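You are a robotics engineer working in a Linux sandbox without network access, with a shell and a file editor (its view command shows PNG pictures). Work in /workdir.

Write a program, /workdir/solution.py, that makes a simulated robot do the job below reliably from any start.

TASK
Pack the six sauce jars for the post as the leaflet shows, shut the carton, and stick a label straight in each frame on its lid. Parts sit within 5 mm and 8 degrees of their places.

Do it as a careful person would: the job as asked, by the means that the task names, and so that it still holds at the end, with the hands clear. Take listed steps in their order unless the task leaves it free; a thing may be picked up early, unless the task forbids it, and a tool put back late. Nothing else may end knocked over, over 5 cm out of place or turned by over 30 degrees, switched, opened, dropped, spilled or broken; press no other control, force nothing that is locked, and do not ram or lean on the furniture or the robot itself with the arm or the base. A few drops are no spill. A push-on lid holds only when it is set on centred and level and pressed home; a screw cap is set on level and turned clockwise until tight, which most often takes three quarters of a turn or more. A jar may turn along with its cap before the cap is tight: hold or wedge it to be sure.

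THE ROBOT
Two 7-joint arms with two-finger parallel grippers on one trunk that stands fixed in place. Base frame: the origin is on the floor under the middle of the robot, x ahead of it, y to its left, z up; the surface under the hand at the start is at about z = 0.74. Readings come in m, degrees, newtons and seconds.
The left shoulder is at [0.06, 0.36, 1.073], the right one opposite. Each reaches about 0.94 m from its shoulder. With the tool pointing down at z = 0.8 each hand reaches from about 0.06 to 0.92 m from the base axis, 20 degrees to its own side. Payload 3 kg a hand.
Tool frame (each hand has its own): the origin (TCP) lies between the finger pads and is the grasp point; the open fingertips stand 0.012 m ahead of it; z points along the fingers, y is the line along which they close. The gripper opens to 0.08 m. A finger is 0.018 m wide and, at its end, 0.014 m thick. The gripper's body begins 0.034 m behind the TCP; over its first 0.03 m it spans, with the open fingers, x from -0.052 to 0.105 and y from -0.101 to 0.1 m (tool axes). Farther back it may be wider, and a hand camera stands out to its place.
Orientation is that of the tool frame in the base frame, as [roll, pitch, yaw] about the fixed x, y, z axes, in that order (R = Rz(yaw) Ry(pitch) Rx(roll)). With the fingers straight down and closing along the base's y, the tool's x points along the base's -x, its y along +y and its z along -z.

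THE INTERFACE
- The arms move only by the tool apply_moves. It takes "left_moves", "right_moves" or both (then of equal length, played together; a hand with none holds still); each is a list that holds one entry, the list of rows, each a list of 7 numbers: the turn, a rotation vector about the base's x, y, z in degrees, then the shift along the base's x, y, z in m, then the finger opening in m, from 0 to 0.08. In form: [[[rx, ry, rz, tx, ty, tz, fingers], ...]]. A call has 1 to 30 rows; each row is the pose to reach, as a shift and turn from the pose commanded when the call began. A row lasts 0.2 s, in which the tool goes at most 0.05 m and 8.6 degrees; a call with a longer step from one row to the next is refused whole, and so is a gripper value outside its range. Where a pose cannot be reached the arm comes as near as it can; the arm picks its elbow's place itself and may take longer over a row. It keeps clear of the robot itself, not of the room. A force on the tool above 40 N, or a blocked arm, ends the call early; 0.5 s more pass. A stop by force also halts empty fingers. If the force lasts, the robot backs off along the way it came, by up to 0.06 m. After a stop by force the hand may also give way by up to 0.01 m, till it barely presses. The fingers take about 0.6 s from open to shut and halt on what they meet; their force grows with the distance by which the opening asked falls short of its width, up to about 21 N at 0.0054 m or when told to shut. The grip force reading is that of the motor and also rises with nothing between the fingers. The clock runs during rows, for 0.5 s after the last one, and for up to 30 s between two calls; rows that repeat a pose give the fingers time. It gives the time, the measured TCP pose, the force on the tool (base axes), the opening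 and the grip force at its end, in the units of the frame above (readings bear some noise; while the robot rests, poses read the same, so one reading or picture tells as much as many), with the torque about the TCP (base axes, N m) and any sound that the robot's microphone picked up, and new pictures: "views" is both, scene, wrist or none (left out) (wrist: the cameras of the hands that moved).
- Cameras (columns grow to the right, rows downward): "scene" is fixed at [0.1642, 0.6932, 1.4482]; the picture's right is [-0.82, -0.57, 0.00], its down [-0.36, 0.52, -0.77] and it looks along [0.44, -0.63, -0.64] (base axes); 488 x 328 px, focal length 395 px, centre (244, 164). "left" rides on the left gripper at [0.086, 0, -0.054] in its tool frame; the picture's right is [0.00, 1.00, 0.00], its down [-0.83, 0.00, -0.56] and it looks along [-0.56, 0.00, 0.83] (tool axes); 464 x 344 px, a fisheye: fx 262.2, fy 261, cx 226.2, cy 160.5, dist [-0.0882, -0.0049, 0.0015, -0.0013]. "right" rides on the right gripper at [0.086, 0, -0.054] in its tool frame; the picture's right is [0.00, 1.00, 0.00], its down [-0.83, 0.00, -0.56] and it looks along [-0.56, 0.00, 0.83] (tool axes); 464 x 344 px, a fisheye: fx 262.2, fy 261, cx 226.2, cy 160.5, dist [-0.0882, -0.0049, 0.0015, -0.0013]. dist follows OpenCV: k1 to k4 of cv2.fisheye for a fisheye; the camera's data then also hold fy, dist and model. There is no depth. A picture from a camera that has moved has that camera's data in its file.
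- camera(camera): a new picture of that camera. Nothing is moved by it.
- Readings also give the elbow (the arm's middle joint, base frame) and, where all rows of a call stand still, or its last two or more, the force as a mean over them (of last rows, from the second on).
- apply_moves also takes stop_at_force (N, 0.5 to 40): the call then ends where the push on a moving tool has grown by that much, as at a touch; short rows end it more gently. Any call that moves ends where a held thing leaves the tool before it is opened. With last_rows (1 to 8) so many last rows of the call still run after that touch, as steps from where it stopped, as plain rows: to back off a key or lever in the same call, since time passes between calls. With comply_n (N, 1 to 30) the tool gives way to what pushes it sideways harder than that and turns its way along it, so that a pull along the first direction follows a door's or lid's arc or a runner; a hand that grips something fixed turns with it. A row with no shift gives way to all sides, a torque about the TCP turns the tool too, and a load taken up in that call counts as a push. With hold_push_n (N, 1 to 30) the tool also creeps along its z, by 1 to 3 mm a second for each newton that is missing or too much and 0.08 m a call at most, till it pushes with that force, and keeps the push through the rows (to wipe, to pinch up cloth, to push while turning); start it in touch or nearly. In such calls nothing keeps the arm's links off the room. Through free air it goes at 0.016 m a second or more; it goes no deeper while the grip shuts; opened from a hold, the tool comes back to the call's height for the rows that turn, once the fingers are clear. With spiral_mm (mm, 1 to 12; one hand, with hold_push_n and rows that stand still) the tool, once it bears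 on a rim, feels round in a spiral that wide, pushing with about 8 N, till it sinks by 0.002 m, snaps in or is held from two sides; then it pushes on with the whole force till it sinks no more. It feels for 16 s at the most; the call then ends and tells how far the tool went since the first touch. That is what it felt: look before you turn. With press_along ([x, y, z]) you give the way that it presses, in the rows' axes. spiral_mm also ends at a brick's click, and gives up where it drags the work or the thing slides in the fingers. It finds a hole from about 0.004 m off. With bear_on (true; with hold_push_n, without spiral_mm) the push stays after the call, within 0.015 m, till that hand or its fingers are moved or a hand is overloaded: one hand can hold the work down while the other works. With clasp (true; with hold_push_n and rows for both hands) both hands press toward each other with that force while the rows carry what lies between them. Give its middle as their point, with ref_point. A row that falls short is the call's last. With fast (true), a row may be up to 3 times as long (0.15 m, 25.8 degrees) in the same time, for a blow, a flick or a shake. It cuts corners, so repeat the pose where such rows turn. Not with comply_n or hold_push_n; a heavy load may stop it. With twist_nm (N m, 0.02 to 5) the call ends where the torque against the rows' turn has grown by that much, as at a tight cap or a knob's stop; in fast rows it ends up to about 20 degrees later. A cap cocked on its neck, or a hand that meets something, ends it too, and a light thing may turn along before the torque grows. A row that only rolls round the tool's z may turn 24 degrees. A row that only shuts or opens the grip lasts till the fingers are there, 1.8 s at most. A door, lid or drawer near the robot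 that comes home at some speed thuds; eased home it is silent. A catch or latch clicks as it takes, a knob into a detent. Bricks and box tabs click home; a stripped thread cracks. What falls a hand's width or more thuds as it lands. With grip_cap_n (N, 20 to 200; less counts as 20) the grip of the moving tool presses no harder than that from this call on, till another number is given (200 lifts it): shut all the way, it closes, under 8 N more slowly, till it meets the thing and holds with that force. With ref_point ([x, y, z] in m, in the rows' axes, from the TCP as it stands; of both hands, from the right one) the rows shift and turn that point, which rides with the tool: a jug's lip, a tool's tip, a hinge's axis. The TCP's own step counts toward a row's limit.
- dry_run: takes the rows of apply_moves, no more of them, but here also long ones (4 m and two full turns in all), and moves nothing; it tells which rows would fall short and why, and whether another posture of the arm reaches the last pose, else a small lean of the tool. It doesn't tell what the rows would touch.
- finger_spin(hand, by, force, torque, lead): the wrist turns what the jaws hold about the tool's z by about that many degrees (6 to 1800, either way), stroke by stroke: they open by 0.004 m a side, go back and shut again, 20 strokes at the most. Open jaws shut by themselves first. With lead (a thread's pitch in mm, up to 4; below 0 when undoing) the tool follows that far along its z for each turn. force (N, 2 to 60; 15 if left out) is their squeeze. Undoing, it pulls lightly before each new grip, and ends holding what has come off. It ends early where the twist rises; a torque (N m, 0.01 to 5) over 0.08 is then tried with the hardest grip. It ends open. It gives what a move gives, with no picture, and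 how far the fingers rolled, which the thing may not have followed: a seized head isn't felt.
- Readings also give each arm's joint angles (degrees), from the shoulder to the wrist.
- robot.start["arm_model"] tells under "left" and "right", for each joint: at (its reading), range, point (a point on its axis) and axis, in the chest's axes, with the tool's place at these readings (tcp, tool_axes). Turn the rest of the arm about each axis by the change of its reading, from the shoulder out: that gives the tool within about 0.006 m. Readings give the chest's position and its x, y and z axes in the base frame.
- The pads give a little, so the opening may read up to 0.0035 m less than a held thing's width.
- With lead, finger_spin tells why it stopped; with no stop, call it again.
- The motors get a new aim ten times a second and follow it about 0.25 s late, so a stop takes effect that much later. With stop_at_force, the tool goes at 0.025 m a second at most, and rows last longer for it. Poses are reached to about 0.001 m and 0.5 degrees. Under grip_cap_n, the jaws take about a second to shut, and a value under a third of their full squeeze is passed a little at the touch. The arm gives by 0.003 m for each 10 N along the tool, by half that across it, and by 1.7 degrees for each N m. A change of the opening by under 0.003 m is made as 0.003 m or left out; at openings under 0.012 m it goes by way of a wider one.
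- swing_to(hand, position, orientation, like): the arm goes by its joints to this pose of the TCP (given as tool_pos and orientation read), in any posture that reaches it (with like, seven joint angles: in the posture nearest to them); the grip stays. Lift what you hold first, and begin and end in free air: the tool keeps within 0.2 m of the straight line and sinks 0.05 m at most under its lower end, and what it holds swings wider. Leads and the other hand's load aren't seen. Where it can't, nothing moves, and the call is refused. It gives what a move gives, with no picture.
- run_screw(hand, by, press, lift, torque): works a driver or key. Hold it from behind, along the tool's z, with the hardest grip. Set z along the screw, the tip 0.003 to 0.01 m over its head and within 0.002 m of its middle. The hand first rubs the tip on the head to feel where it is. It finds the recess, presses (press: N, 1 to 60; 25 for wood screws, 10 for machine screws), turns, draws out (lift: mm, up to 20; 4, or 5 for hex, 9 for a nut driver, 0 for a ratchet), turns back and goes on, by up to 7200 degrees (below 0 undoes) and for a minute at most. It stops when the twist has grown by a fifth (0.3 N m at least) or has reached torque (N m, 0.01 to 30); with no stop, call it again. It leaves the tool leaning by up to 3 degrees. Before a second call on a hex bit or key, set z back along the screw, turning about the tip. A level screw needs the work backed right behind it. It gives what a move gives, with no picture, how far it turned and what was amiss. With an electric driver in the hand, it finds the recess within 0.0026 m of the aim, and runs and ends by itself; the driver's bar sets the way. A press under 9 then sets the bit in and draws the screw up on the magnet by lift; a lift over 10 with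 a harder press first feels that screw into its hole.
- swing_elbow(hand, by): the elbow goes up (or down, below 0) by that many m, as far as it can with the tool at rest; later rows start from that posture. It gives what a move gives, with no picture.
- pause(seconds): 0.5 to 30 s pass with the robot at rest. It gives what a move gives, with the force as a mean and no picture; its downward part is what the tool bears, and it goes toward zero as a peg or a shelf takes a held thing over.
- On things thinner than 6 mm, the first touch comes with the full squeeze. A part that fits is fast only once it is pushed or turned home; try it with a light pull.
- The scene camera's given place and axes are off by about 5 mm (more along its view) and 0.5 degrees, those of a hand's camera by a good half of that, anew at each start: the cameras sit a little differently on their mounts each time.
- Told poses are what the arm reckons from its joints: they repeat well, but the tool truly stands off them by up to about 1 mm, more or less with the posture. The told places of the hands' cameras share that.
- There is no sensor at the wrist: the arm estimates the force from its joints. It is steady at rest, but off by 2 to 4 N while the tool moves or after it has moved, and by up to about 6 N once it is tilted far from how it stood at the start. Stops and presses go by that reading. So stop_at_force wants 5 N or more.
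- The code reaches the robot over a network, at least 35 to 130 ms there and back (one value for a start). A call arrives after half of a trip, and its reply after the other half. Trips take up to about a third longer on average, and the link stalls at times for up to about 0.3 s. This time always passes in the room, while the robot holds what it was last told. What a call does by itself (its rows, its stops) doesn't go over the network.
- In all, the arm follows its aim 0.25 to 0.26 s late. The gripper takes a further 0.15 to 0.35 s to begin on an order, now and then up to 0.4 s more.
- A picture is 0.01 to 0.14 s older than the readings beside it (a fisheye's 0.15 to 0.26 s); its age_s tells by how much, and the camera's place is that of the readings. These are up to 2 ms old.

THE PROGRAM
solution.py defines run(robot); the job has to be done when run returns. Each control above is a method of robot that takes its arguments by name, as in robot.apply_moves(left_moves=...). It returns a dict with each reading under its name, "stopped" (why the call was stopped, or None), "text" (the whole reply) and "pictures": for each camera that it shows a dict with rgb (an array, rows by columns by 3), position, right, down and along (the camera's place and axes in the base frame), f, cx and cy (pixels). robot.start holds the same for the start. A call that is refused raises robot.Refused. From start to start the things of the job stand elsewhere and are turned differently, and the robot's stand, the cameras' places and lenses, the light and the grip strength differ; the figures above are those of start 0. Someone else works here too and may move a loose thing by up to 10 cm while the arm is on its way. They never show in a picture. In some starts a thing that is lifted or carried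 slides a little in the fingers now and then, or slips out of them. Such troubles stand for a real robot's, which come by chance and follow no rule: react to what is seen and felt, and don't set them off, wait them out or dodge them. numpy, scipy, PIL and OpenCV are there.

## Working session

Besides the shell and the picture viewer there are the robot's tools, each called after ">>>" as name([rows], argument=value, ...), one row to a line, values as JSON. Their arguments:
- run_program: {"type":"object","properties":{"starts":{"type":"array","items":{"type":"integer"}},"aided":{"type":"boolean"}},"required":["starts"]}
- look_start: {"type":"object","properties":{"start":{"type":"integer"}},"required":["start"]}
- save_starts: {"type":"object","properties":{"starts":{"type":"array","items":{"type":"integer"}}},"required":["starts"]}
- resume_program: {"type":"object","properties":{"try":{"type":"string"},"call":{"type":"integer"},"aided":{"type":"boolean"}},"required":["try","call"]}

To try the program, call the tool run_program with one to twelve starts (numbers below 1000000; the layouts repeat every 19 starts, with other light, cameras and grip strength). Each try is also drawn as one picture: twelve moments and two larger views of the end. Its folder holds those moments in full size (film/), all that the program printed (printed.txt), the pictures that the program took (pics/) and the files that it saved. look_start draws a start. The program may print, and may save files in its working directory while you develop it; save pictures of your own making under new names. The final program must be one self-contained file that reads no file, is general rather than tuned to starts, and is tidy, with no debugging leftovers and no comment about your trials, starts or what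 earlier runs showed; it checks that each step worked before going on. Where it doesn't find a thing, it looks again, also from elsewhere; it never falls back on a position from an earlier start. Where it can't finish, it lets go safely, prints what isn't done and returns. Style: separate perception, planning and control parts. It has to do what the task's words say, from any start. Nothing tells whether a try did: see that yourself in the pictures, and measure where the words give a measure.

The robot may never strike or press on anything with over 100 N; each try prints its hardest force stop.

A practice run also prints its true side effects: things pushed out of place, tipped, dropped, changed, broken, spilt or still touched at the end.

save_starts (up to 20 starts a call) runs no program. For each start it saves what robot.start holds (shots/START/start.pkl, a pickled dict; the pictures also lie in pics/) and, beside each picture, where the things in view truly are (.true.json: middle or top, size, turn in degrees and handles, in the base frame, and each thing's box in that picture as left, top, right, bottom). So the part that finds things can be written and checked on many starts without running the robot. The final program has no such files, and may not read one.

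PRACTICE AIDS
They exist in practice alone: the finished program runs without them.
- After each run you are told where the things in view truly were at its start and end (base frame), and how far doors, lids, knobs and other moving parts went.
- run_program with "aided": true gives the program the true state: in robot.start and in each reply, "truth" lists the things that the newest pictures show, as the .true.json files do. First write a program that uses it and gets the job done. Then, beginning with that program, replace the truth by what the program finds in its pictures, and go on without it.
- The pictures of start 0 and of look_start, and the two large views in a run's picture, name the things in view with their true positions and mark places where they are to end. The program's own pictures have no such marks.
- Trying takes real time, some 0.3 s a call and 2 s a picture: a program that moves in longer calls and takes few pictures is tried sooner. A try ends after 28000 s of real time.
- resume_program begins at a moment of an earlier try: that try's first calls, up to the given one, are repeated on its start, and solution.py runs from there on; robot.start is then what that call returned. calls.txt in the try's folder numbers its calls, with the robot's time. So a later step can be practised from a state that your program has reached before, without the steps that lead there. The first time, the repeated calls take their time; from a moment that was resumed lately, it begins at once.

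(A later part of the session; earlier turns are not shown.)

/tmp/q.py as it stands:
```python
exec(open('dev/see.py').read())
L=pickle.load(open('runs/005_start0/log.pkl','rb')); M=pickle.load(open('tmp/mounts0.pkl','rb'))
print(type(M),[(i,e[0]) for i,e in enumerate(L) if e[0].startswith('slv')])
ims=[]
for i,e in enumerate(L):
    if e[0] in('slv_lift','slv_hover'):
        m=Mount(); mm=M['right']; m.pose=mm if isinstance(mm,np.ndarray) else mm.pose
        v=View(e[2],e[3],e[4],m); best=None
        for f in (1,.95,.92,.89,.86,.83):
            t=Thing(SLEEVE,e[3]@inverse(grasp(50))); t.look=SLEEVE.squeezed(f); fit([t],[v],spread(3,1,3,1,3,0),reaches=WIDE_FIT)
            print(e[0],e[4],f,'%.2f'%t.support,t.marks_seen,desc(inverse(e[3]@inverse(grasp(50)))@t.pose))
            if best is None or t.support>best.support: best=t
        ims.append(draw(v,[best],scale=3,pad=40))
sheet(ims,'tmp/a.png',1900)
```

```bash
cd /workdir/dev; cat p3_plan.py p4_control.py
```

```text
# ---------------------------------------------------------------------------
# Planning 1: reach, clearance and routes
# ---------------------------------------------------------------------------

SIDES = "left", "right"
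SHOULDERS = {"left": np.array([0.06, 0.36, 1.073]), "right": np.array([0.06, -0.36, 1.073])}
ROLL_MIDDLE = {"left": -45.0, "right": 45.0}        # of the last joint, from the arm's bearing
CAMERA_PLACE, CAMERA_AXIS = np.array([0.086, 0, -0.054]), np.array([-0.563, 0, 0.826])
WIDE_OPEN, HANDS_APART = 0.08, 0.225
HAND_EXTRAS = np.array([(87, 0, 20, 20, -38), (50, 0, 20, 12, -55),         # camera and its stalk
                        (-41, 0, 11, 22, -38), (-13, 0, 65, 78, -108)]) * MM    # plug and wrist


def tool_pose(place, yaw=0.0, lean=(0, 0, 0)):
    """Fingers down and turned by yaw, then leant by a rotation vector."""
    return shift(*place) @ turn(lean, 1.0) @ turn(Z, yaw) @ DOWN


def bearing(side, place):
    way = place - SHOULDERS[side]
    return np.degrees(np.arctan2(way[1], way[0]))


def split_pose(side, pose):
    """Place, yaw and lean of a tool pose; the yaw lies within the range of the last joint."""
    axis = np.cross(-Z, pose[:3, 2])
    lean = unit(axis) * np.degrees(np.arctan2(np.linalg.norm(axis), -pose[2, 2]))
    middle = bearing(side, pose[:3, 3] - 0.2 * pose[:3, 2]) + ROLL_MIDDLE[side]
    return np.r_[pose[:3, 3], middle + wrap(yaw_of(turn(lean, -1.0) @ pose @ DOWN) - middle), lean]


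def steps_between(side, start, goal, stride, spin):
    """Even steps to the goal, none longer than stride (m) and spin (degrees)."""
    first = split_pose(side, start)
    change = split_pose(side, goal) - first
    count = max(np.linalg.norm(change[:3]) / stride, (abs(change[3]) + np.linalg.norm(change[4:])) / spin, 1)
    shares = np.linspace(0, 1, 1 + int(np.ceil(count)))[1:]
    return [tool_pose(part[:3], part[3], part[4:]) for part in first + shares[:, None] * change]


def roll_of(side, pose):
    """How far the last joint is turned from the middle of its range."""
    return split_pose(side, pose)[3] - bearing(side, pose[:3, 3] - 0.2 * pose[:3, 2]) - ROLL_MIDDLE[side]


def reach_margin(side, pose):
    """How far a pose lies within the arm's reach, in m; a degree of roll counts as 2 mm."""
    axis = pose[:3, 2]
    flange = pose[:3, 3] - 0.207 * axis - SHOULDERS[side]
    wrist = flange - 0.088 * unit(flange - (flange @ axis) * axis)
    return min(0.712 - np.linalg.norm(wrist), np.linalg.norm(wrist[:2]) - 0.195,
               (148 - abs(roll_of(side, pose))) * 2 * MM)


def hand_columns(opening, load=None):
    """The hand and its load as columns that reach back along the tool: middle x y, half x y, front z."""
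    columns = [(*middle[:2], *half[:2], middle[2] + half[2]) for middle, half in hand_blocks(opening)]
    columns += list(HAND_EXTRAS)
    if load is not None:
        shape, grip = load
        points = apply(grip, np.vstack([shape.tops, shape.tops * (1, 1, 0)]))
        low, high = points.min(axis=0), points.max(axis=0)
        columns.append((*(low + high)[:2] / 2, *(high - low)[:2] / 2, high[2]))
    return np.array(columns)


class Obstacles:
    """Points on the tops of things."""

    def __init__(self, things):
        clouds = [apply(thing.pose, thing.shape.tops) for thing in things]
        self.count, self.points = len(clouds), np.vstack([np.zeros((0, 3)), *clouds])
        self.owners = np.repeat(np.arange(self.count), [len(cloud) for cloud in clouds]).astype(int)

    def gaps(self, pose, columns):
        """The gap between the hand and each thing, 0.1 m at most."""
        near = (np.abs(self.points[:, :2] - pose[:2, 3]) < 0.22).all(axis=1)
        local = apply(inverse(pose), self.points[near])[:, None]
        sideways = (np.abs(local[..., :2] - columns[:, :2]) - columns[:, 2:4]).max(axis=-1)
        gaps = np.full(self.count + 1, 0.1)
        np.minimum.at(gaps, self.owners[near], np.maximum(sideways, local[..., 2] - columns[:, 4]).min(axis=1))
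        return gaps


def strain(side, poses, columns, obstacles):
    """How awkward it is to hold the hand in these poses; endless if it cannot be done."""
    margin = min(reach_margin(side, pose) for pose in poses)
    if margin < 0:
        return np.inf
    gaps = np.min([obstacles.gaps(pose, columns) for pose in poses], axis=0)
    if gaps.min() < 1.5 * MM:
        return np.inf
    roll = roll_of(side, poses[0]) + ROLL_MIDDLE[side]
    return 2 * np.exp(-gaps / (4 * MM)).sum() + np.exp(-margin / (15 * MM)) + 0.08 * (roll / 90) ** 2


def plan_route(side, start, goal, columns, obstacles):
    """Waypoints that rise, cross and sink, as low and direct as clearance and reach allow."""
    best, best_cost, best_gap = None, np.inf, 0.0
    detours = itertools.product(np.arange(0, 0.2, 0.015), (0, 0.06, 0.12, 0.18, -0.08))
    for rise, pull in sorted(detours, key=lambda detour: 2 * detour[0] + abs(detour[1])):
        if 2 * rise + abs(pull) >= best_cost:
            break
        height = max(start[2, 3], goal[2, 3]) + rise
        first, last = (raised(pose, height - pose[2, 3]) for pose in (start, goal))
        corners = [first, last]
        if pull:
            far = max(first[0, 3], last[0, 3]) - pull
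            corners[1:1] = [shift(x=-pull if pull < 0 else min(far - pose[0, 3], 0)) @ pose for pose in corners]
        path = [first] + [pose for a, b in zip(corners, corners[1:]) for pose in steps_between(side, a, b, 0.02, 10)]
        gap = min(obstacles.gaps(pose, columns).min() for pose in path)
        margin = min(reach_margin(side, pose) for pose in path)
        cost = 2 * rise + abs(pull) + 40 * max(14 * MM - gap, 0) + 20 * max(-margin, 0)
        if cost < best_cost:
            best, best_cost, best_gap = corners + [goal], cost, gap
    if best_gap < 1 * MM:
        raise Setback("there is no clear way for the hand")
    return best


def camera_aimed(target, distance, heading, lean):
    """The tool pose whose camera faces the heading and looks straight at the target."""
    pose = turn(Z, heading) @ turn(Y, -lean) @ DOWN
    return shift(*(target - apply(pose, CAMERA_PLACE + distance * CAMERA_AXIS))) @ pose


def plan_viewpoint(side, target, distance, swing, obstacles):
    """A pose from which to look at a place, swung round it from the arm's own side; or None."""
    options = []
    for lean, more in itertools.product((0, -12, 12, -24, 24), (1.0, 1.25, 1.5)):
        pose = camera_aimed(target, distance * more, bearing(side, target) + swing, lean)
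        if pose[2, 3] > BENCH + 0.12:
            cost = strain(side, [pose], hand_columns(WIDE_OPEN), obstacles)
            options.append((cost + 0.1 * (lean / 12) ** 2 + more, pose))
    cost, pose = min(options, key=lambda option: option[0])
    return pose if np.isfinite(cost) else None


def plan_watch(side, hand, load, base, things):
    """Where the idle hand's camera sees most of a held thing and of a corner of its base; or None."""
    obstacles, options = Obstacles(things), []
    marks = [apply(thing.pose, thing.shape.points) for thing in (load, base)]
    target = (marks[0].mean(axis=0) + marks[1].mean(axis=0)) / 2
    for heading, lean, distance in itertools.product((30, 40, 50, 60, 70), (21, 29, 37), (0.33, 0.38, 0.43)):
        heading *= 1 if side == "right" else -1
        pose = camera_aimed(target, distance, heading, lean)
        if flat_distance(pose, hand.pose) < HANDS_APART:
            continue
        eye, cost = apply(pose, CAMERA_PLACE), strain(side, [pose], hand_columns(WIDE_OPEN), obstacles)
        blockers = [hand] + [thing for thing in things if thing not in (load, base) and thing.place[2] < BENCH + MM]
        for points, weight in zip(marks, (2, 1)):
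            cost += weight * np.any([thing.hides(eye, points, 0) for thing in blockers], axis=0).mean()
        options.append((cost + 2 * distance + 0.4 * np.cos(np.radians(2 * (heading - yaw_of(base.pose)))) ** 2, pose))
    cost, pose = min(options, key=lambda option: option[0], default=(np.inf, None))
    return pose if np.isfinite(cost) else None


def rest_pose(side):
    return tool_pose((0.42, 0.50 if side == "left" else -0.46, 1.04))


def sweep_poses(side):
    """Poses from which the two hand cameras together see the whole bench."""
    stops = {"left": ((0.43, 0.25, 10), (0.58, 0.10, 5), (0.72, 0.34, 0)),
             "right": ((0.41, -0.18, 10), (0.72, -0.20, 0), (0.56, -0.30, 5))}
    return [tool_pose((x, y, 1.045), 0, lean * Y) for x, y, lean in stops[side]]


# ---------------------------------------------------------------------------
# Planning 2: how each part is taken, and where it goes
# ---------------------------------------------------------------------------

@dataclass
class Handling:
    """How a kind of part is handled; lengths are in m."""

    grasps: list            # tool poses in the part's frame, each with a price
    turns: tuple            # turns about its upright axis that make no difference
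    approach: float         # finger openings: coming in, holding, letting go
    squeeze: float
    release: float
    width: tuple            # the range of the opening's reading while it is held
    mouth: float            # height above its seat at which it starts to enter
    push: float             # force (N) that ends the way in
    play: float             # how well it has to be aimed
    watched: bool           # whether the other hand's camera helps to aim it


def grasp(height, along=0.0, yaw=0.0, tilt=0.0):
    return shift(along * MM, 0, height * MM) @ turn(Z, yaw) @ turn(Y, tilt) @ DOWN


def round_grasps(height):
    return [(grasp(height + abs(tilt) / 15, tilt=tilt), abs(tilt) / 40) for tilt in (0, -8, 8, -16, 16, -24, 24, -32, 32)]


def divider_grasps(offsets):
    return [(grasp(height, sense * along), (height - 30) / 8 + along / 150)
            for along in offsets for sense in (-1, 1) for height in (30, 33, 36)]


ANY_TURN, HALF_TURN = tuple(range(0, 360, 15)), (0, 180)
HANDLING = {
    PAD: Handling([(grasp(14), 0), (grasp(15), 0.15), (grasp(16), 0.6)], HALF_TURN, 0.048, 0.024, 0.046,
                  (0.015, 0.040), 0.042, 7, 0.0012, True),
    LONG: Handling(divider_grasps((0, 14, 28, 50, 68)), HALF_TURN, 0.018, 0.0, 0.018,
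                   (0.0012, 0.005), 0.032, 8, 0.0015, True),
    SHORT: Handling(divider_grasps((17, 28, 40)), HALF_TURN, 0.018, 0.0, 0.018,
                    (0.0012, 0.005), 0.034, 8, 0.0015, True),
    SLEEVE: Handling(round_grasps(50), ANY_TURN, 0.068, 0.048, 0.060,
                     (0.038, 0.056), 0.034, 7, 0.0025, False),
    JAR: Handling(round_grasps(65), ANY_TURN, 0.060, 0.030, 0.054,
                  (0.038, 0.047), 0.048, 7, 0.0015, False),
    LID: Handling([(grasp(96, yaw=yaw), 0) for yaw in (90, -90)], (0,), 0.040, 0.0, 0.040,
                  (0.007, 0.014), 0.022, 15, 0.0010, True),
}
PAD_SEAT, LONG_SEAT, LID_SEAT = shift(z=4 * MM), shift(z=14 * MM), shift(z=24 * MM)
SHORT_SEATS = [upright(side * 31.5 * MM, 0, 14 * MM, side * 90) for side in (-1, 1)]
CELL_SEATS = [shift(x * MM, y * MM, 14 * MM) for x in (-63, 0, 63) for y in (31.5, -31.5)]
LABEL_FRAMES = (ADDRESS, shift(-55 * MM, 0, 67.2 * MM)), (FRAGILE, shift(55 * MM, 0, 67.2 * MM))


@dataclass
class Transfer:
    """An arm, a grasp, and the part's turn when it is taken."""

    side: str
    grasp: np.ndarray
    turn: float
    cost: float


def best_turn(side, pose, tool_in_part, turns, opening, obstacles):
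    """The least strain of a grasp on a part at a pose, and the part's turn that gives it."""
    columns = hand_columns(opening)
    tools = [pose @ turn(Z, angle) @ tool_in_part for angle in turns]
    return min((strain(side, [tool, raised(tool, 0.03), raised(tool, 0.09)], columns, obstacles), angle)
               for tool, angle in zip(tools, turns))


def plan_transfer(thing, goal, others, busy_side):
    """The easiest way for one hand, best the busy one, to take a thing and set it at the goal; or None."""
    way, obstacles, best = HANDLING[thing.shape], Obstacles(others), None
    for (tool_in_part, price), side in itertools.product(way.grasps, SIDES):
        price += 0.2 * (side != busy_side) + 0.4 * ((thing.place[1] > goal[1, 3] - 0.08) != (side == "left"))
        if best and price >= best.cost:
            continue
        taking, angle = best_turn(side, thing.pose, tool_in_part, way.turns, way.approach, obstacles)
        if price + taking >= (best.cost if best else np.inf):
            continue
        cost = price + taking + best_turn(side, goal, tool_in_part, way.turns, way.release, obstacles)[0]
        if cost < (best.cost if best else np.inf):
            best = Transfer(side, tool_in_part, angle, cost)
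    return best


def way_in(shape):
    """A part's poses, from its seat, on the way in.

    A divider has little play between the walls. It dips one end in, brings that against
    the wall, which nudges the carton into line, and only then lowers the other end.
    """
    if shape not in (LONG, SHORT):
        return [shift(z=-1.5 * MM)]
    dip = turn(Y, np.degrees(4.5 * MM / shape.tops[:, 0].max()))
    return [shift(x * MM, 0, z * MM) @ slant for x, z, slant in (
        (-2.5, 39, dip), (-2.5, 31.5, dip), (3, 31.5, dip), (3, 26, np.eye(4)), (2, 22, np.eye(4)), (2, -1.5, np.eye(4)))]


def misfit(shape, pose, wanted):
    """The largest sideways and upward miss of a part's underside, and its lean from the wanted pose."""
    offset = inverse(wanted) @ pose
    if shape.period == 0:
        points = np.zeros((1, 3))
    else:
        points = shape.tops * (1, 1, 0)
    miss = apply(offset, points) - points
    return np.linalg.norm(miss[:, :2], axis=1).max(), miss[:, 2].max(), lean_of(offset)


# ---------------------------------------------------------------------------
# Planning 3: peeling a label off by its free end, and laying it down
# ---------------------------------------------------------------------------

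class LabelMoves:
    """Tool poses in a label's frame (mm). The fingers slope down towards it and close on its faces.

    The label bends at two creases; its first third, the tab, juts out from the feeder.
    A skew swings the hand sideways in the label's plane, away from what stands near.
    """

    HALF, THIRD, BITE = 40.0, 26.7, 4.0     # the tab's end lies BITE behind the TCP
    JAW, LAYING_SLOPE = 44.0, 65.0

    def __init__(self, side, slope, skew):
        self.side, self.slope, self.skew = side, slope, skew
        corner = 9 * abs(np.sin(np.radians(skew))) + 12 * (np.cos(np.radians(skew)) - 1)
        self.flip = turn(Z, 0 if side == "left" else 180) @ shift(z=-corner * MM) @ turn(Y, skew)
        self.along = np.array([np.cos(np.radians(slope)), -np.sin(np.radians(slope))])
        self.across = np.array([-self.along[1], self.along[0]])

    def for_laying(self):
        return LabelMoves(self.side, self.LAYING_SLOPE, self.skew)

    def tool(self, point, slope=None):
        slope = self.slope if slope is None else slope
        return shift(0, point[0] * MM, point[1] * MM) @ turn(X, 90 - slope) @ DOWN @ self.flip

    @property
    def grip(self):
        """The pose of a straight, held label in the tool frame."""
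        return inverse(self.tool((self.BITE - self.HALF, 0), 0))

    def under_tab(self, bend, jaw, back=0.0, up=0.0):
        """The lower finger under the end of the tab, which is bent up by so many degrees."""
        end = np.array([-np.cos(np.radians(bend)), np.sin(np.radians(bend))]) * self.THIRD
        end += (self.THIRD - self.HALF - back, up)
        return self.tool(end + self.BITE * self.along + jaw / 2 * self.across)

    def peeled(self, angle, up=0.0):
        """Holding the tab while the rest rises at an angle from the label's far end."""
        crease = np.array([-np.cos(np.radians(angle)), np.sin(np.radians(angle))]) * 2 * self.THIRD
        return self.tool(crease + (self.HALF, up) - (self.THIRD - self.BITE) * self.along)

    def letting_go(self, back, up):
        """The shift that frees the tab from the lower finger."""
        return shift(0, *(7 * self.across + (-back, 2 + up)) * MM)

    def dab(self, third, height):
        return LabelMoves(self.side, 90, 0).tool((third * self.THIRD, 12 + height))


def plan_label(label, frame, others):
    """The moves with the least strain that bring a label from the feeder into its frame; or None."""
    obstacles, options = Obstacles(others), []
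    for side, slope, skew in itertools.product(SIDES, (60, 55, 65, 50, 45, 40), (0, -8, 8, -16, 16, -24, 24)):
        taking = LabelMoves(side, slope, skew)
        laying = taking.for_laying()
        cost = strain(side, [label.pose @ taking.under_tab(0, taking.JAW, back) for back in (14, 0)],
                      hand_columns(taking.JAW * MM), obstacles)
        cost += strain(side, [label.pose @ taking.peeled(slope, up) for up in (0, 40)], hand_columns(0), obstacles)
        cost += strain(side, [frame @ laying.peeled(angle) for angle in (8, laying.slope)], hand_columns(0), obstacles)
        options.append((cost + abs(slope - 60) / 15 + abs(skew) / 40, taking))
    cost, taking = min(options, key=lambda option: option[0])
    return taking if np.isfinite(cost) else None


# ---------------------------------------------------------------------------
# Control: one arm with its fingers and its camera
# ---------------------------------------------------------------------------

CRUISE, CARRY, SLOW, CREEP = (0.04, 8), (0.025, 6), (0.005, 2), (0.002, 1)     # m and degrees a row


class Arm:
    ROWS = 30

    def __init__(self, robot, side):
        self.robot, self.side, self.mount = robot, side, Correction(MOUNT_SPREAD)
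        self._read(robot.start)
        self.aim, self.asked = self.pose, self.opening      # what was last commanded
        self.load = self.grip = None                        # the held thing and its pose in the tool frame
        self.width = self.source = self.pinch = None        # how wide it reads, where and how it was taken

    def _read(self, reply):
        self.pose = shift(*reply[self.side + "_tool_pos"])
        self.pose[:3, :3] = Rotation.from_euler("xyz", reply[self.side + "_orientation"], degrees=True).as_matrix()
        self.opening, self.squeeze = reply[self.side + "_opening"], reply[self.side + "_gripper_force"]
        self.stopped = reply["stopped"] or ""

    def _play(self, poses, openings, **options):
        """One call. Rows count from the commanded pose, which is tracked here."""
        rows = [[*Rotation.from_matrix(pose[:3, :3] @ self.aim[:3, :3].T).as_rotvec(degrees=True),
                 *(pose[:3, 3] - self.aim[:3, 3]), opening] for pose, opening in zip(poses, openings)]
        reply = self.robot.apply_moves(**{self.side + "_moves": [np.array(rows).tolist()]}, **options)
        self._read(reply)
        self.asked = openings[-1]
        fell_short = "out of reach" in reply["text"]
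        lag = twist_of(inverse(poses[-1]) @ self.pose)
        self.aim = self.pose if self.stopped or fell_short else nudged(poses[-1], 0.3 * lag)
        if self.load is not None:
            self.load.pose, self.load.look = self.pose @ self.grip, self.load.shape.squeezed(self.opening)
        if fell_short and np.linalg.norm(lag[:3]) > 3 * MM:
            raise Setback("a pose was out of reach")

    def move(self, *goals, pace=CRUISE, opening=None, guard=None):
        """Go through the goals. With a guard (N), stop at a touch and return False."""
        opening = self.asked if opening is None else opening
        path, last = [], self.aim
        for goal in goals:
            if np.abs(goal - last).max() > 1e-4:
                path += steps_between(self.side, last, goal, *pace) + [goal] * (pace in (CRUISE, CARRY))
            last = goal
        path += [last] * (1 if pace in (CRUISE, CARRY) else 2)
        while path:
            part = path[:self.ROWS]
            self._play(part, [opening] * len(part), **({"stop_at_force": guard} if guard else {}))
            done = len(part)
            if self.load is not None and not self.holds():
                raise Setback(f"the {self.load.shape.name} slipped out of the fingers")
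            if "left the tool" in self.stopped:         # also said when a soft thing merely settles
                done = 1 + int(np.argmin([np.abs(pose - self.pose).max() for pose in part]))
                path[done:done + 1] = steps_between(self.side, self.aim, path[min(done, len(path) - 1)], *pace)
            elif self.stopped and guard:
                return False
            elif self.stopped:
                raise Setback("the hand met something on its way")
            path = path[done:]
        return True

    def move_fingers(self, poses, opening):
        """Open or shut while passing through poses that lie close together."""
        for _ in range(2):
            self._play(poses, [opening] * len(poses))
            if not self.stopped:
                return
            poses = [poses[-1]] * 2

    def set_fingers(self, opening):
        self.move_fingers([self.aim] * 2, opening)

    def take(self, thing, grip, width):
        """Note what the shut fingers should now hold; returns whether they do."""
        self.width = width
        if self.holds():
            self.load, self.grip, self.pinch, self.source = thing, grip, grip, thing.pose
        return self.load is not None

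    def holds(self):
        return self.width[0] <= self.opening <= self.width[1] and self.squeeze > 0.5

    def unload(self):
        self.load.look, self.load = self.load.shape, None

    def let_go(self, opening):
        self.unload()
        self.set_fingers(opening)

    def columns(self, opening=None):
        load = None if self.load is None else (self.load.shape, self.grip)
        return hand_columns(max(self.opening, opening or 0.0), load)

    def look(self):
        picture = self.robot.camera(camera=self.side)["pictures"][self.side]
        return View(picture, self.pose, self.opening, self.mount)

    def watch(self, worker):
        """A picture of what the other arm is doing."""
        view = self.look()
        view.stance.freedom, view.in_the_way = OTHER_ARM_SPREAD, [hand_as_thing(worker.pose, worker.opening)]
        return view
```

```bash
cd /workdir/dev; cat p5_job.py tail.py
```

```text
# ---------------------------------------------------------------------------
# The job
# ---------------------------------------------------------------------------

TRIES = 5
LOOK_HEIGHT = BENCH + 0.125


class Packer:
    def __init__(self, robot):
        self.arms = {side: Arm(robot, side) for side in SIDES}
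        self.bench = Bench()
        self.busy = self.arms["left"]

    def other(self, arm):
        return self.arms[SIDES[arm.side == "left"]]

    # ----- getting about

    def travel(self, arm, goal, opening=WIDE_OPEN):
        """Go by a clear way; empty fingers take the given opening."""
        opening = opening if arm.load is None else None
        obstacles = Obstacles(self.bench.besides(arm.load))
        route = plan_route(arm.side, arm.aim, goal, arm.columns(opening), obstacles)
        arm.move(*route, pace=CRUISE if arm.load is None else CARRY, opening=opening)

    def rest(self, arm):
        if np.abs(arm.aim - rest_pose(arm.side)).max() > 0.02:
            self.travel(arm, rest_pose(arm.side))

    def use(self, side):
        """The arm on this side, once the other one is out of its way."""
        self.busy = self.arms[side]
        self.rest(self.other(self.busy))
        return self.busy

    # ----- looking

    def sweep(self):
        views = []
        for side in SIDES:
            arm = self.use(side)
            for pose in sweep_poses(side):
                self.travel(arm, pose)
                views.append(arm.look())
        return views

    def view_of(self, arm, place, distance, swing):
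        """A list with one picture of a place, or with none if the arm cannot get there."""
        pose = plan_viewpoint(arm.side, place, distance, swing, Obstacles(self.bench.besides(arm.load)))
        if pose is None:
            return []
        self.travel(arm, pose)
        return [arm.look()]

    @staticmethod
    def views(arm, watcher):
        return [arm.look()] + ([watcher.watch(arm)] if watcher else [])

    def nearer_arm(self, place):
        return self.use(min(SIDES, key=lambda side: abs(np.linalg.norm(place - SHOULDERS[side]) - 0.55)))

    def take_stock(self):
        views = self.sweep()
        for _ in range(3):
            doubtful = self.bench.take_stock(views)
            if not doubtful:
                break
            for thing in doubtful[:3]:
                views += self.view_of(self.nearer_arm(thing.place), thing.place, 0.28, 0)
        self.bench.add_contents()

    def calibrate(self, side):
        """Learn how the hand's camera sits, from pictures of the foam pad taken from three sides."""
        arm, pad = self.use(side), self.bench.one(PAD)
        for _ in range(TRIES):
            views = [view for swing in (-70, 0, 70) for view in self.view_of(arm, pad.place, 0.22, swing)]
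            before = pad.pose, arm.mount.pose
            fit([pad], views, others=self.bench.things, reaches=WIDE_FIT, mounts=[arm.mount])
            if pad.support > 0.85:
                return
            pad.pose, arm.mount.pose = before
            self.locate(arm, pad)
        raise Unfinished(f"the {side} camera could not be calibrated")

    def locate(self, arm, thing):
        """Find a thing from where the arm is, else from elsewhere. Returns the picture if the first one did."""
        view = arm.look()
        if self.bench.confirm(thing, [view]) or self.bench.search(thing, [view], 0.15):
            return view
        for swing in (0, -60, 60):
            views = self.view_of(arm, thing.place, 0.32, swing)
            if views and (self.bench.confirm(thing, views) or self.bench.search(thing, views, 0.22)):
                return None
        if arm.load is None and self.bench.search(thing, self.sweep(), 1.0):
            return None
        raise Unfinished(f"the {thing.shape.name} cannot be found")

    def post_watcher(self, arm, base):
        """Bring the other hand's camera to where it sees the arm's load over the base."""
        watcher = self.other(arm)
        pose = plan_watch(watcher.side, hand_as_thing(arm.pose, arm.opening), arm.load, base, self.bench.things)
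        if pose is not None:
            with contextlib.suppress(Setback):      # a view from short of that pose will do
                self.travel(watcher, pose)
        return watcher

    def locate_under(self, arm, thing, watcher):
        """Find the thing over which an arm holds its load; returns the pictures that show it."""
        views = self.views(arm, watcher)
        if self.bench.confirm(thing, views) or self.bench.search(thing, views, 0.15):
            return views
        self.rest(arm)
        self.locate(self.other(arm), thing)
        raise Setback(f"the {thing.shape.name} was hidden or has been moved")

    # ----- taking and placing

    def approach(self, thing, goal):
        """Bring a hand over a thing, for a grasp that also suits its goal; returns the arm, the grasp and a picture."""
        way, view = HANDLING[thing.shape], None
        for _ in range(TRIES):
            plan = plan_transfer(thing, goal, self.bench.besides(thing), self.busy.side)
            if plan is None:
                raise Unfinished(f"no hand can bring the {thing.shape.name} to its place")
            arm = self.use(plan.side)
            tool = thing.pose @ turn(Z, plan.turn) @ plan.grasp
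            above = raised(tool, max(LOOK_HEIGHT - tool[2, 3], 0.06))
            if view is not None and flat_distance(arm.pose, above) < 0.02 and (arm.pose[:3, 0] @ above[:3, 0]) > 0.8:
                thing.pose = thing.pose @ turn(Z, plan.turn)
                arm.move(above, raised(tool, 0.028), pace=CARRY)
                return arm, plan.grasp, view
            self.travel(arm, above, way.approach)
            view = self.locate(arm, thing)
            for moved in self.bench.review([view], thing.place) if view else []:
                with contextlib.suppress(Unfinished):
                    self.locate(arm, moved)
        raise Setback(f"the {thing.shape.name} does not stay in one place")

    def pick(self, thing, goal):
        """Take a thing and lift it a little; returns the arm."""
        way = HANDLING[thing.shape]
        arm, tool_in_part, view = self.approach(thing, goal)
        before, views = thing.pose, [arm.look()]
        if not self.bench.confirm(thing, views) or flat_distance(before, thing.pose) > 4 * MM:
            raise Setback(f"the {thing.shape.name} is no longer under the hand")
        self.bench.confirm(thing, views + [view])
        tool = thing.pose @ tool_in_part
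        if not arm.move(raised(tool, 0.026), tool, pace=SLOW, guard=7):
            raise Setback(f"the fingers met something at the {thing.shape.name}")
        arm.set_fingers(way.squeeze)
        if not arm.take(thing, inverse(tool_in_part), way.width):
            raise Setback(f"the fingers did not get hold of the {thing.shape.name}")
        arm.move(raised(arm.aim, 0.02), pace=SLOW)
        return arm

    def carry(self, arm, base, seat):
        """Bring the held part high over its seat; returns the part's turn there, and the watching arm if any."""
        part, way = arm.load, HANDLING[arm.load.shape]
        cost, angle = best_turn(arm.side, base.pose @ seat, inverse(arm.grip), way.turns, way.release,
                                Obstacles(self.bench.besides(part)))
        if not np.isfinite(cost):
            raise Setback(f"the hand cannot bring the {part.shape.name} to its place")
        self.rest(self.other(arm))
        over = base.pose @ seat @ turn(Z, angle)
        clear = max(apply(thing.pose, thing.shape.tops)[:, 2].max() for thing in [base, *self.bench.packed]) + 0.016
        self.travel(arm, raised(over, clear - over[2, 3]) @ inverse(arm.grip))
        return turn(Z, angle), self.post_watcher(arm, self.bench.one(CARTON)) if way.watched else None

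    def aim(self, arm, base, seat):
        """Bring the held part right over the mouth of its seat, by pictures that show both."""
        part, way = arm.load, HANDLING[arm.load.shape]
        turned, watcher = self.carry(arm, base, seat)
        for attempt in range(8):
            views = self.locate_under(arm, self.bench.one(CARTON), watcher)
            if not self.bench.fit_held(part, base, views, arm.pose @ arm.pinch):
                raise Setback(f"the {part.shape.name} cannot be seen over its place")
            arm.grip = inverse(arm.pose) @ part.pose
            over = raised(base.pose @ seat @ turned, way.mouth + 0.006)
            aside, high, lean = misfit(part.shape, part.pose, over)
            if aside < way.play * (1 + attempt / 4) and high < 4 * MM and lean < 2:
                return turned, watcher
            if aside > 15 * MM:
                turned, watcher = self.carry(arm, base, seat)
            elif not arm.move(*(raised(over, up) @ inverse(arm.grip) for up in (max(high, 0) / 2, 0)), pace=SLOW, guard=7):
                break
        raise Setback(f"the {part.shape.name} cannot be lined up with its place")

    def insert(self, arm, base, seat):
        """Lower the held part till it is home, let go, and see that it sits there."""
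        part, way = arm.load, HANDLING[arm.load.shape]
        turned, watcher = self.aim(arm, base, seat)
        path = [base.pose @ seat @ step @ turned @ inverse(arm.grip) for step in way_in(part.shape)]
        arm.move(*path, pace=CREEP, guard=way.push)
        if arm.pose[2, 3] - path[-1][2, 3] > 5 * MM:
            arm.move(raised(arm.pose, way.mouth + 0.012 - (arm.pose[2, 3] - path[-1][2, 3])), pace=SLOW)
            raise Setback(f"the {part.shape.name} does not go in")
        arm.let_go(way.release)
        arm.move(raised(arm.aim, 0.06), pace=(0.008, 2))
        part.pose = base.pose @ seat @ turned
        seen = self.bench.fit_seated(part, base, self.views(arm, watcher))
        aside, high, lean = misfit(part.shape, part.pose, base.pose @ seat @ turned)
        if not seen or aside > 4.5 * MM or high > 4 * MM:
            raise Setback(f"the {part.shape.name} does not sit in its place")
        part.pose = upright(*part.place[:2], (base.pose @ seat)[2, 3], yaw_of(part.pose))
        self.bench.mark_packed(part)

    def back_off(self, arm):
        """After a setback: rise clear with what is still held, or with open fingers."""
        if arm.load is not None and not arm.holds():
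            lost = arm.load
            arm.unload()
            lost.pose = upright(*lost.place[:2], arm.source[2, 3], yaw_of(lost.pose))
        if arm.load is None and arm.opening < 0.05:
            arm.set_fingers(min(arm.opening + 0.014, WIDE_OPEN))
        arm.move(raised(arm.pose, max(LOOK_HEIGHT - arm.pose[2, 3], 0.01)), pace=SLOW)

    def pack(self, shape, seat, base=None):
        """Put the nearest loose thing of a shape at its seat in the carton."""
        carton = self.bench.one(CARTON)
        base = base or carton
        part = min(self.bench.loose(shape), key=lambda thing: flat_distance(thing.pose, carton.pose))
        for _ in range(TRIES):
            try:
                self.insert(self.busy if self.busy.load else self.pick(part, base.pose @ seat), base, seat)
                return part
            except Setback as setback:
                print(f"Trying again: {setback}.")
                self.back_off(self.busy)
        raise Unfinished(f"the {shape.name} could not be put in its place")

    # ----- labels

    def peel(self, label, frame):
        feeder = self.bench.one(FEEDER)
        others = self.bench.besides(feeder, *self.bench.loose(ADDRESS), *self.bench.loose(FRAGILE))
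        for _ in range(TRIES):
            moves = plan_label(label, frame, others)
            if moves is None:
                raise Unfinished(f"no hand can reach the {label.shape.name}")
            arm, before = self.use(moves.side), label.pose
            self.travel(arm, label.pose @ moves.under_tab(0, moves.JAW, 14, 50), moves.JAW * MM)
            if self.locate(arm, label) and flat_distance(before, label.pose) < 6 * MM:
                break
        start, jaw, slope = label.pose, moves.JAW, moves.slope
        if not arm.move(*(start @ moves.under_tab(0, jaw, back, up) for back, up in ((14, 45), (14, 0), (2, 0))),
                        pace=SLOW, guard=7):
            raise Setback(f"the fingers met something at the {label.shape.name}")
        bend = slope - 10
        arm.move(*(start @ moves.under_tab(angle, jaw) for angle in np.arange(10, bend + 1, 5)), pace=(0.003, 2))
        arm.move_fingers([start @ moves.under_tab(bend + more, gap) for more, gap in ((2, 36), (4, 28), (5, 20), (5, 20))], 0.02)
        arm.move_fingers([start @ moves.under_tab(bend + more, gap) for more, gap in ((7, 10), (10, 0), (10, 0), (10, 0))], 0.0)
        arm.set_fingers(0.0)
        if not arm.take(label, moves.grip, (0.0002, 0.002)):
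            raise Setback(f"the fingers did not get hold of the {label.shape.name}")
        arm.move(*(start @ moves.peeled(angle) for angle in np.arange(10, slope + 1, 5)),
                 start @ moves.peeled(slope, 30), pace=(0.004, 2))
        return arm, moves.for_laying()

    def lay(self, arm, moves, offset):
        label, lid = arm.load, self.bench.one(LID)
        self.travel(arm, lid.pose @ offset @ moves.peeled(moves.slope, 20))
        watcher = self.post_watcher(arm, lid)
        self.locate_under(arm, lid, watcher)
        frame = lid.pose @ offset
        arm.move(*(frame @ moves.peeled(moves.slope, up) for up in (12, 0)),
                 *(frame @ moves.peeled(angle) for angle in (55, 45, 35, 25, 15, 8)), pace=(0.004, 2))
        arm.move(frame @ moves.peeled(0, -4), pace=(0.001, 1), guard=7)
        pressed = inverse(frame) @ arm.pose
        arm.unload()
        arm.move(arm.aim)
        arm.move_fingers([frame @ moves.letting_go(0, 0) @ pressed] * 3, 0.014)
        arm.move(frame @ moves.letting_go(10, 4) @ pressed, pace=(0.002, 1))
        arm.move(*(frame @ moves.letting_go(30, up) @ pressed for up in (12, 45)), pace=(0.004, 1))
        for third in (1, 0, -1):
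            arm.move(frame @ moves.dab(third, 25), frame @ moves.dab(third, 6), pace=CARRY, opening=0.0)
            arm.move(frame @ moves.dab(third, -6), pace=CREEP, guard=10)
            arm.move(frame @ moves.dab(third, 25), pace=SLOW)
        arm.move(frame @ moves.dab(0, 60), pace=CARRY)
        label.pose = frame
        views = self.views(arm, watcher)
        self.bench.confirm(lid, views)
        self.bench.confirm(label, views)
        self.bench.mark_packed(label)

    def stick(self, shape, offset):
        label, lid = self.bench.one(shape), self.bench.one(LID)
        arm, moves = self.peel(label, lid.pose @ offset)
        self.lay(arm, moves, offset)

    def withdraw(self):
        """Set down whatever is still held, and take both hands clear."""
        for arm in (self.other(self.busy), self.busy):
            try:
                if arm.load is not None and arm.holds():
                    tool = arm.source @ inverse(arm.grip)
                    self.travel(arm, raised(tool, 0.04))
                    arm.move(raised(tool, -0.002), pace=SLOW, guard=7)
                    arm.let_go(min(arm.opening + 0.014, WIDE_OPEN))
                self.back_off(arm)
                self.rest(arm)
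            except Setback as setback:
                print(f"The {arm.side} hand could not withdraw, as {setback}.")

    # ----- the leaflet's steps

    def steps(self):
        """Does the job; yields the name of each step before it begins."""
        yield "finding the things"
        self.take_stock()
        for side in reversed(SIDES):
            self.calibrate(side)
        yield "the foam pad"
        self.pack(PAD, PAD_SEAT)
        yield "the long divider"
        self.pack(LONG, LONG_SEAT)
        yield "the short dividers"
        for seat in SHORT_SEATS:
            self.pack(SHORT, seat)
        yield "the net sleeves"
        sleeves = [self.pack(SLEEVE, seat) for seat in CELL_SEATS]
        yield "the jars"
        for sleeve in sleeves:
            self.pack(JAR, np.eye(4), sleeve)
        yield "the lid"
        self.pack(LID, LID_SEAT)
        yield "the labels"
        for shape, offset in LABEL_FRAMES:
            self.stick(shape, offset)


def run(robot):
    packer, step = Packer(robot), None
    try:
        for step in packer.steps():
            print(f"Step: {step}.")
        print("The parcel is packed, shut and labelled.")
    except (Setback, Unfinished) as trouble:
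        print(f"Not done: {step} and what follows, as {trouble}.")
    packer.withdraw()


# ---- development logging ----
import pickle, time, sys
import builtins
_TR=open('trace.txt','w')
def print(*a,**k):
    builtins.print(*a,file=_TR,flush=True)
    if not str(a[0]).startswith(('  ','Step')): builtins.print(*a)
_LOG=[]; _T={'t':0.0,'truth':{}}
def _desc(T):
    e=Rotation.from_matrix(T[:3,:3]).as_euler('xyz',degrees=True)
    return '[%.1f %.1f %.1f | %.1f %.1f %.1f]'%(*(T[:3,3]*1000),*e)
def _caller(n=2):
    f=sys._getframe(n); out=[]
    while f and len(out)<3:
        if not f.f_code.co_name.startswith(('_','<')): out.append(f.f_code.co_name)
        f=f.f_back
    return '<'.join(out)
_play0=Arm._play
def _play(self,poses,openings,**kw):
    rb=self.robot; box={}
    class R:
        def apply_moves(s,**k):
            box['r']=rb.apply_moves(**k); _T['n']=_T.get('n',0)+1; return box['r']
    self.robot=R()
    try: _play0(self,poses,openings,**kw)
    finally:
        self.robot=rb
        if 'r' in box:
            r=box['r']; s=self.side; _T['t']=r['t']
            extra=[l[:170] for l in r['text'].split('\n') if l and not l.startswith(('left_','right_','t:','chest','stops so far','truth','left joints allow','right joints allow'))]
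            print(f"  #{_T['n']} t{r['t']} {s[0]} {_caller()} n{len(poses)} {_desc(self.pose)} e{np.round((self.pose[:3,3]-poses[-1][:3,3])*1000,1).tolist()} F{r[s+'_wrist_force']} op{self.opening} gf{self.squeeze} el{np.round(r[s+'_elbow'],2).tolist()} {extra or ''}")
Arm._play=_play
_look0=Arm.look
def _look(self):
    r=self.robot.camera(camera=self.side); _T['n']=_T.get('n',0)+1
    v=View(r['pictures'][self.side],self.pose,self.opening,self.mount); v.index=len(_LOG)
    P=_T.get('packer')
    _LOG.append((_caller(),self.side,r['pictures'][self.side],self.pose,self.opening,self.mount.pose.copy(),[(t.shape.name,t.pose.copy(),None if t.look is t.shape else np.abs(t.look.points[:,1]).max()/np.abs(t.shape.points[:,1]).max()) for t in P.bench.things],r.get('truth')))
    if r.get('truth'): _T['truth']=r['truth']
    print(f"  #{_T['n']} PIC {v.index} {self.side[0]} {_caller()}")
    return v
Arm.look=_look
def _true(thing):
    name={'carton':'jar carton','lid':'carton lid'}.get(thing.shape.name,thing.shape.name)
    c=[t for t in _T['truth'] or [] if t['name']==name and 'centre' in t]
    if not c: return ''
    mid=apply(thing.pose,[0,0,{'lid':0.051}.get(thing.shape.name,thing.shape.tops[:,2].max()/2)])
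    t=min(c,key=lambda t:np.linalg.norm(np.array(t['centre'])-mid))
    return ' TRUE-est %s yaw %.1f'%(np.round((np.array(t['centre'])-mid)*1000,1).tolist(),wrap(t.get('yaw',0)-yaw_of(thing.pose),180) if thing.shape.period else 0)
def _wrap(name):
    f=getattr(Bench,name)
    def g(self,thing,*a,**k):
        before=thing.pose.copy(); r=f(self,thing,*a,**k)
        if _caller().startswith('review') and r and flat_distance(before,thing.pose)<0.005: return r
        for t in [thing]+([a[0]] if name=='fit_pair' else []):
            print(f"    {name} {t.shape.name} -> {r} sup {t.support:.2f}/{t.marks_seen} {_desc(t.pose)}"+(f" moved {_desc(inverse(before)@t.pose)}" if t is thing else '')+_true(t))
        return r
    setattr(Bench,name,g)
for _n in ('confirm','search','fit_pair'): _wrap(_n)
_misfit0=misfit
def misfit(shape,pose,wanted):
    r=_misfit0(shape,pose,wanted); print(f"    misfit {shape.name} {_caller()} aside {r[0]*1000:.1f} high {r[1]*1000:.1f} lean {r[2]:.1f} {_desc(inverse(wanted)@pose)}"); return r
_init0=Packer.__init__
def _init(self,robot): _init0(self,robot); _T['packer']=self
Packer.__init__=_init
_cal0=Packer.calibrate
def _cal(self,side):
    if side=='right':
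        for t in self.bench.things: print('    stock',t.shape.name,f'{t.support:.2f}',_desc(t.pose))
    _cal0(self,side); print('    mount',side,_desc(self.arms[side].mount.pose),self.bench.one(PAD).support)
Packer.calibrate=_cal
def _state(P):
    th=P.bench.things
    return dict(things=[(t.shape.name,t.pose) for t in th],packed={th.index(t):o for t,o in P.bench.packed.items()},
                arms={s:(a.mount.pose,a.aim,a.asked) for s,a in P.arms.items()},busy=P.busy.side)
_STATES={}
def _mark(name):
    f=getattr(Packer,name)
    def g(self,*a,**k):
        _STATES[_T.get('n',0)]=(name,a[0].name,_state(self)); print(f"  STATE after call {_T.get('n',0)}: {name} {a[0].name}")
        return f(self,*a,**k)
    setattr(Packer,name,g)
_mark('pack'); _mark('stick')
_run0=run
def run(robot):
    np.set_printoptions(legacy='1.25',suppress=True)
    try: _run0(robot)
    except Exception:
        import traceback; print(traceback.format_exc()[-900:])
    finally: pickle.dump(_LOG,open('log.pkl','wb')); pickle.dump(_STATES,open('states.pkl','wb')); print('cpu',time.process_time())
```

```bash
cd /workdir; cat tmp/q.py; echo ------; cat dev/t10.py; echo ------; cat dev/t11.py; echo -----; cat dev/ed.py; echo ----; cat dev/see.py; echo ----; cat dev/held.py; echo; ls runs | tail -20
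```

```text
exec(open('dev/see.py').read())
def make(cap_r=21.2,top=69.5,low_r=21.5,low=59.2,band=40.,body=22.,foot=1.8,foot_r=22.,band_r=22.):
    s=Shape('j',0); s.circle(cap_r,top,'gold',32); s.circle(low_r,low,'yellow',24,inward=Z)
    s.circle(band_r,band,'red',24,inward=Z); s.circle(foot_r,foot,'red',24,inward=Z)
    for side in (-1,1):
        s.line((0,0,58),(0,0,70),X,'gold',2,rod=side*cap_r); s.line((0,0,40),(0,0,58),X,'red',4,rod=side*body)
        s.line((0,0,16),(0,0,40),X,'light|dark',5,rod=side*band_r); s.line((0,0,2),(0,0,16),X,'red',2,rod=side*body)
    s.drum(22.1,1,56); s.drum(21.2,56,69); return s
data=[]
for run in ('016_start13','016_start7','016_start1'):
    L=load(run)
    for i,e in enumerate(L):
        ths=things_at(L,i); v=view_at(L,i); v.stance.freedom=spread(0,0,0,0,0,0); t=min([t for t in ths if t.shape is JAR],key=lambda t:flat_distance(t.pose,v.tool))
        if flat_distance(t.pose,v.tool)>0.01: continue
        if e[0].startswith(('pick','locate<app')): data.append([t.pose,v,ON_BENCH+spread(0,0,.5,0,0,0)])
        elif 'aim' in e[0]: data.append([t.pose,v,spread(2,.7,2,.4,1,0)])
P=dict(cap_r=21.2,top=69.5,low_r=21.5,low=59.2,band=40.,body=22.,foot=1.8,foot_r=22.,band_r=22.); names=list(P); P0=dict(P)
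cur=[d[0] for d in data]
for it in range(5):
    s0=make(**P); S=[make(**{**P,k:P[k]+.1}) for k in names]; A=np.eye(len(P))/1.5**2; b=-np.array([P[k]-P0[k] for k in names])/1.5**2; res=[]
    for n,(home,v,fr) in enumerate(data):
        th=Thing(s0,home); fit([th],[v],fr,reaches=(9,6,4,3,2)); 
        pts,px,nn,tt=th.outline(v); off,w,Jt,_=edge_equations(th,v,[],2.5); w=w/(1+(off/1.2)**2); J=[]
        for s in S:
            s=copy.copy(s); t2=Thing(s,th.pose); p2,px2,_,_=t2.outline(v)
            j=np.argmin(np.linalg.norm(p2[None]-pts[:,None],axis=2),axis=1); d=((px2[j]-px)*nn).sum(1)/.1
            d[np.linalg.norm(p2[j]-pts,axis=1)>.3*MM]=0; J.append(d)
        J=np.array(J).T; H=Jt.T@(Jt*w[:,None])+np.diag(fr**-2.); C=J.T@(Jt*w[:,None]); g=Jt.T@(off*w)-twist_of(inverse(home)@th.pose)/fr**2
        A+=J.T@(J*w[:,None])-C@np.linalg.solve(H,C.T); b+=J.T@(off*w)-C@np.linalg.solve(H,g); res.append(th.support)
    for k,d in zip(names,np.linalg.solve(A,b)): P[k]+=d
    print(len(data),{k:round(v,2) for k,v in P.items()},'sup %.2f min %.2f'%(np.mean(res),np.min(res)))
------
# offline: in-hand fits on logged pictures
import sys,time
only=sys.argv[1].split(','); runs=sys.argv[2:]; sys.argv=['x']
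exec(open('dev/see.py').read())
def true_of(tr,thing):
    name={'carton':'jar carton','lid':'carton lid'}.get(thing.shape.name,thing.shape.name)
    mid=apply(thing.pose,[0,0,{'lid':0.051}.get(thing.shape.name,thing.shape.tops[:,2].max()/2)])
    c=[t for t in tr or [] if t['name']==name]
    if not c: return np.zeros(3)*np.nan,0
    t=min(c,key=lambda t:np.linalg.norm(np.array(t['centre'])-mid))
    return (np.array(t['centre'])-mid)@thing.pose[:3,:3]*1000,t['tilt']
for run in runs:
    L=load(run); key=None; n=0
    for i,(nm,side,p,T,o,m,ths,tr) in enumerate(L):
        held=[k for k,th in enumerate(ths) if len(th)>2 and th[2]]
        if not held: key=None
        if nm.startswith('watch') or not held: continue
        b=Bench(); b.things=things_at(L,i); part=b.things[held[0]]
        if not any(w in part.shape.name for w in only): continue
        if key!=held[0]: key=held[0]; pinch=inverse(T)@part.pose; grip=pinch; n=0
        n+=1
        if n>3: continue
        views=[view_at(L,i)]
        if i+1<len(L) and L[i+1][0].startswith('watch'):
            w=view_at(L,i+1); w.stance.freedom=OTHER_ARM_SPREAD; w.in_the_way=[hand_as_thing(T,o)]; views.append(w)
        part.pose=T@grip; t0=time.process_time()
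        base=b.one(LID) if 'label' in part.shape.name else min([t for t in b.things if t.shape is SLEEVE],key=lambda t:flat_distance(t.pose,part.pose)) if part.shape is JAR else b.one(CARTON)
        ok=b.fit_held(part,base,views,T,pinch); grip=inverse(T)@part.pose
        e,tilt=true_of(tr,part); tw=twist_of(grip@inverse(pinch))
        print(run[4:],i,part.shape.name[:7],ok,f'{part.support:.2f}/{part.marks_seen} c{base.support:.2f}','slide',np.round(tw[:3]*1000,1),np.round(np.degrees(tw[3:]),1),'err',np.round(e,1),'tilt %.1f vs %d'%(lean_of(part.pose),tilt),'%.1fs'%(time.process_time()-t0))
------
exec(open('dev/sv.py').read())
import time
out={}
for s in map(int,sys.argv[1:]):
    V=survey(s); T=truth(s); t0=time.time(); b=Bench(); d=b.take_stock(V)
    line=f'{s:2d} {time.time()-t0:.0f}s doubt {[t.shape.name for t in d]}'
    for sh in (LID,CARTON,PAD,RACK,FEEDER,SLEEVE,JAR):
        ts=[t for t in b.things if t.shape is sh]; k=sh.name
        tn={'carton':'jar carton','lid':'carton lid','rack':'short divider'}.get(k,k); e=[]
        cand=ts if sh is not RACK else [t for t in b.things if t.shape is SHORT]
        for c,yaw in T.get(tn,[]):
            t=min(cand,key=lambda t:np.linalg.norm(t.place[:2]-c[:2])); e.append((np.linalg.norm(t.place[:2]-c[:2])*1000,abs(wrap(yaw_of(t.pose)-yaw,t.shape.period)) if t.shape.period else 0))
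        line+=' | %s %.2f'%(k[:5],min(t.support for t in ts))+(' %.0f/%.0f'%tuple(np.max(e,0)) if e else '')
    print(line,flush=True)
    pickle.dump([(t.shape.name,t.pose) for t in b.things],open(f'tmp/stock{s}.pkl','wb'))
-----
def sub(f,a,b,n=1):
    s=open(f).read(); assert s.count(a)>=1,(f,a)
    if n==1: assert s.count(a)==1,(f,a,s.count(a))
    open(f,'w').write(s.replace(a,b))
G='dev/p0_geom.py'; V='dev/p1_view.py'; T='dev/p2_things.py'; B='dev/p2b_bench.py'; P='dev/p3_plan.py'; C='dev/p4_control.py'; J='dev/p5_job.py'

def between(f,a,b,new):
    s=open(f).read(); assert s.count(a)==1,(f,a,s.count(a)); i=s.index(a); j=s.index(b,i) if b else len(s); open(f,'w').write(s[:i]+new+s[j:])
----
# see.py RUN scale idx...  draws the believed things (as of the next picture when idx ends with +) on logged pictures
exec(open('dev/sv.py').read())
SH={s.name:s for s in (CARTON,PAD,RACK,SLEEVE,JAR,LID,FEEDER,LEAFLET,LONG,SHORT,FRAGILE,ADDRESS)}
def load(run): return pickle.load(open(glob.glob(f'/workdir/runs/{run}/log.pkl')[0],'rb'))
def view_at(L,i):
    n,side,p,T,o,m,ths,tr=L[i]; M=Correction(MOUNT_SPREAD); M.pose=m; return View(p,T,o,M)
def things_at(L,i):
    out=[]
    for n,p,*f in L[i][6]:
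        out.append(Thing(SH[n],p.copy()))
        if f and f[0]: out[-1].look=SH[n].squeezed(f[0]*(SH[n].soft_width or 1)*MM)
    return out
if __name__=='__main__' and sys.argv[0].endswith('see.py'):
    L=load(sys.argv[1]); sc=float(sys.argv[2]); ims=[]
    for a in sys.argv[3:]:
        i=int(a.rstrip('+-')); v=view_at(L,i); ths=[] if a.endswith('-') else things_at(L,min(i+a.count('+'),len(L)-1))
        im=draw(v,[t for t in ths if len(t.shape.points) and t.shape not in (RACK,FEEDER)],ths,scale=2,crop=False)
        im=cv2.resize(im,None,fx=sc/2,fy=sc/2,interpolation=cv2.INTER_AREA)
        cv2.putText(im,f'{i} {L[i][0]} {L[i][1][0]}',(5,16),0,0.5,(0,255,255),1); ims.append(im)
    sheet(ims,'tmp/a.png',1900)
----
# held.py RUN... : true place of the held thing in the tool frame, per picture
import sys
exec(open('dev/see.py').read())
for run in sys.argv[1:]:
    L=load(run); last=None
    for i,(n,side,p,T,o,m,ths,tr) in enumerate(L):
        if n.startswith('watch'): continue
        for th in ths:
            if len(th)>2 and th[2]:
                name={'lid':'carton lid'}.get(th[0],th[0]); c=[t for t in tr or [] if t['name']==name and 'centre' in t]
                if not c: continue
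                t=min(c,key=lambda t:np.linalg.norm(np.array(t['centre'])-T[:3,3]))
                loc=apply(inverse(T),np.array(t['centre']))*1000
                if last is None or last[0]!=name or np.abs(loc-last[1]).max()>1.4:
                    print(run,i,name,np.round(loc,1),'tilt',t.get('tilt'),'tool lean %.1f'%lean_of(T@DOWN),'op',o); last=name,loc

011_start17
011_start18
012_start0
013_start0
013_start1
013_start13
013_start5
014_start0
014_start1
014_start13
014_start5
015_start0
015_start1
015_start13
015_start5
016_start1
016_start13
016_start2
016_start7
017_start1
```

```bash
cd /workdir; sed -i 's/ths=things_at(L,i); v=view_at(L,i);/ths=things_at(L,i)\n        if not any(t.shape is JAR for t in ths): continue\n        v=view_at(L,i);/' tmp/q.py; time python3 tmp/q.py; ls runs/017_start1; cat runs/017_start1/printed.txt | head
```

```text
78 {'cap_r': 20.93, 'top': 69.49, 'low_r': 21.18, 'low': 58.63, 'band': 40.41, 'body': 22.01, 'foot': 1.62, 'foot_r': 21.83, 'band_r': 22.1} sup 0.79 min 0.55
78 {'cap_r': 20.89, 'top': 69.47, 'low_r': 21.19, 'low': 58.51, 'band': 40.49, 'body': 22.06, 'foot': 1.46, 'foot_r': 21.84, 'band_r': 22.23} sup 0.83 min 0.61
78 {'cap_r': 20.85, 'top': 69.57, 'low_r': 21.18, 'low': 58.6, 'band': 40.68, 'body': 22.05, 'foot': 1.56, 'foot_r': 21.83, 'band_r': 22.28} sup 0.83 min 0.63
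78 {'cap_r': 20.86, 'top': 69.5, 'low_r': 21.2, 'low': 58.54, 'band': 40.64, 'body': 22.07, 'foot': 1.44, 'foot_r': 21.85, 'band_r': 22.33} sup 0.83 min 0.59
78 {'cap_r': 20.86, 'top': 69.5, 'low_r': 21.21, 'low': 58.53, 'band': 40.65, 'body': 22.07, 'foot': 1.43, 'foot_r': 21.86, 'band_r': 22.35} sup 0.83 min 0.60
pics
real	0m15.464s
user	0m15.011s
sys	0m0.716s
cat: runs/017_start1/printed.txt: No such file or directory
```

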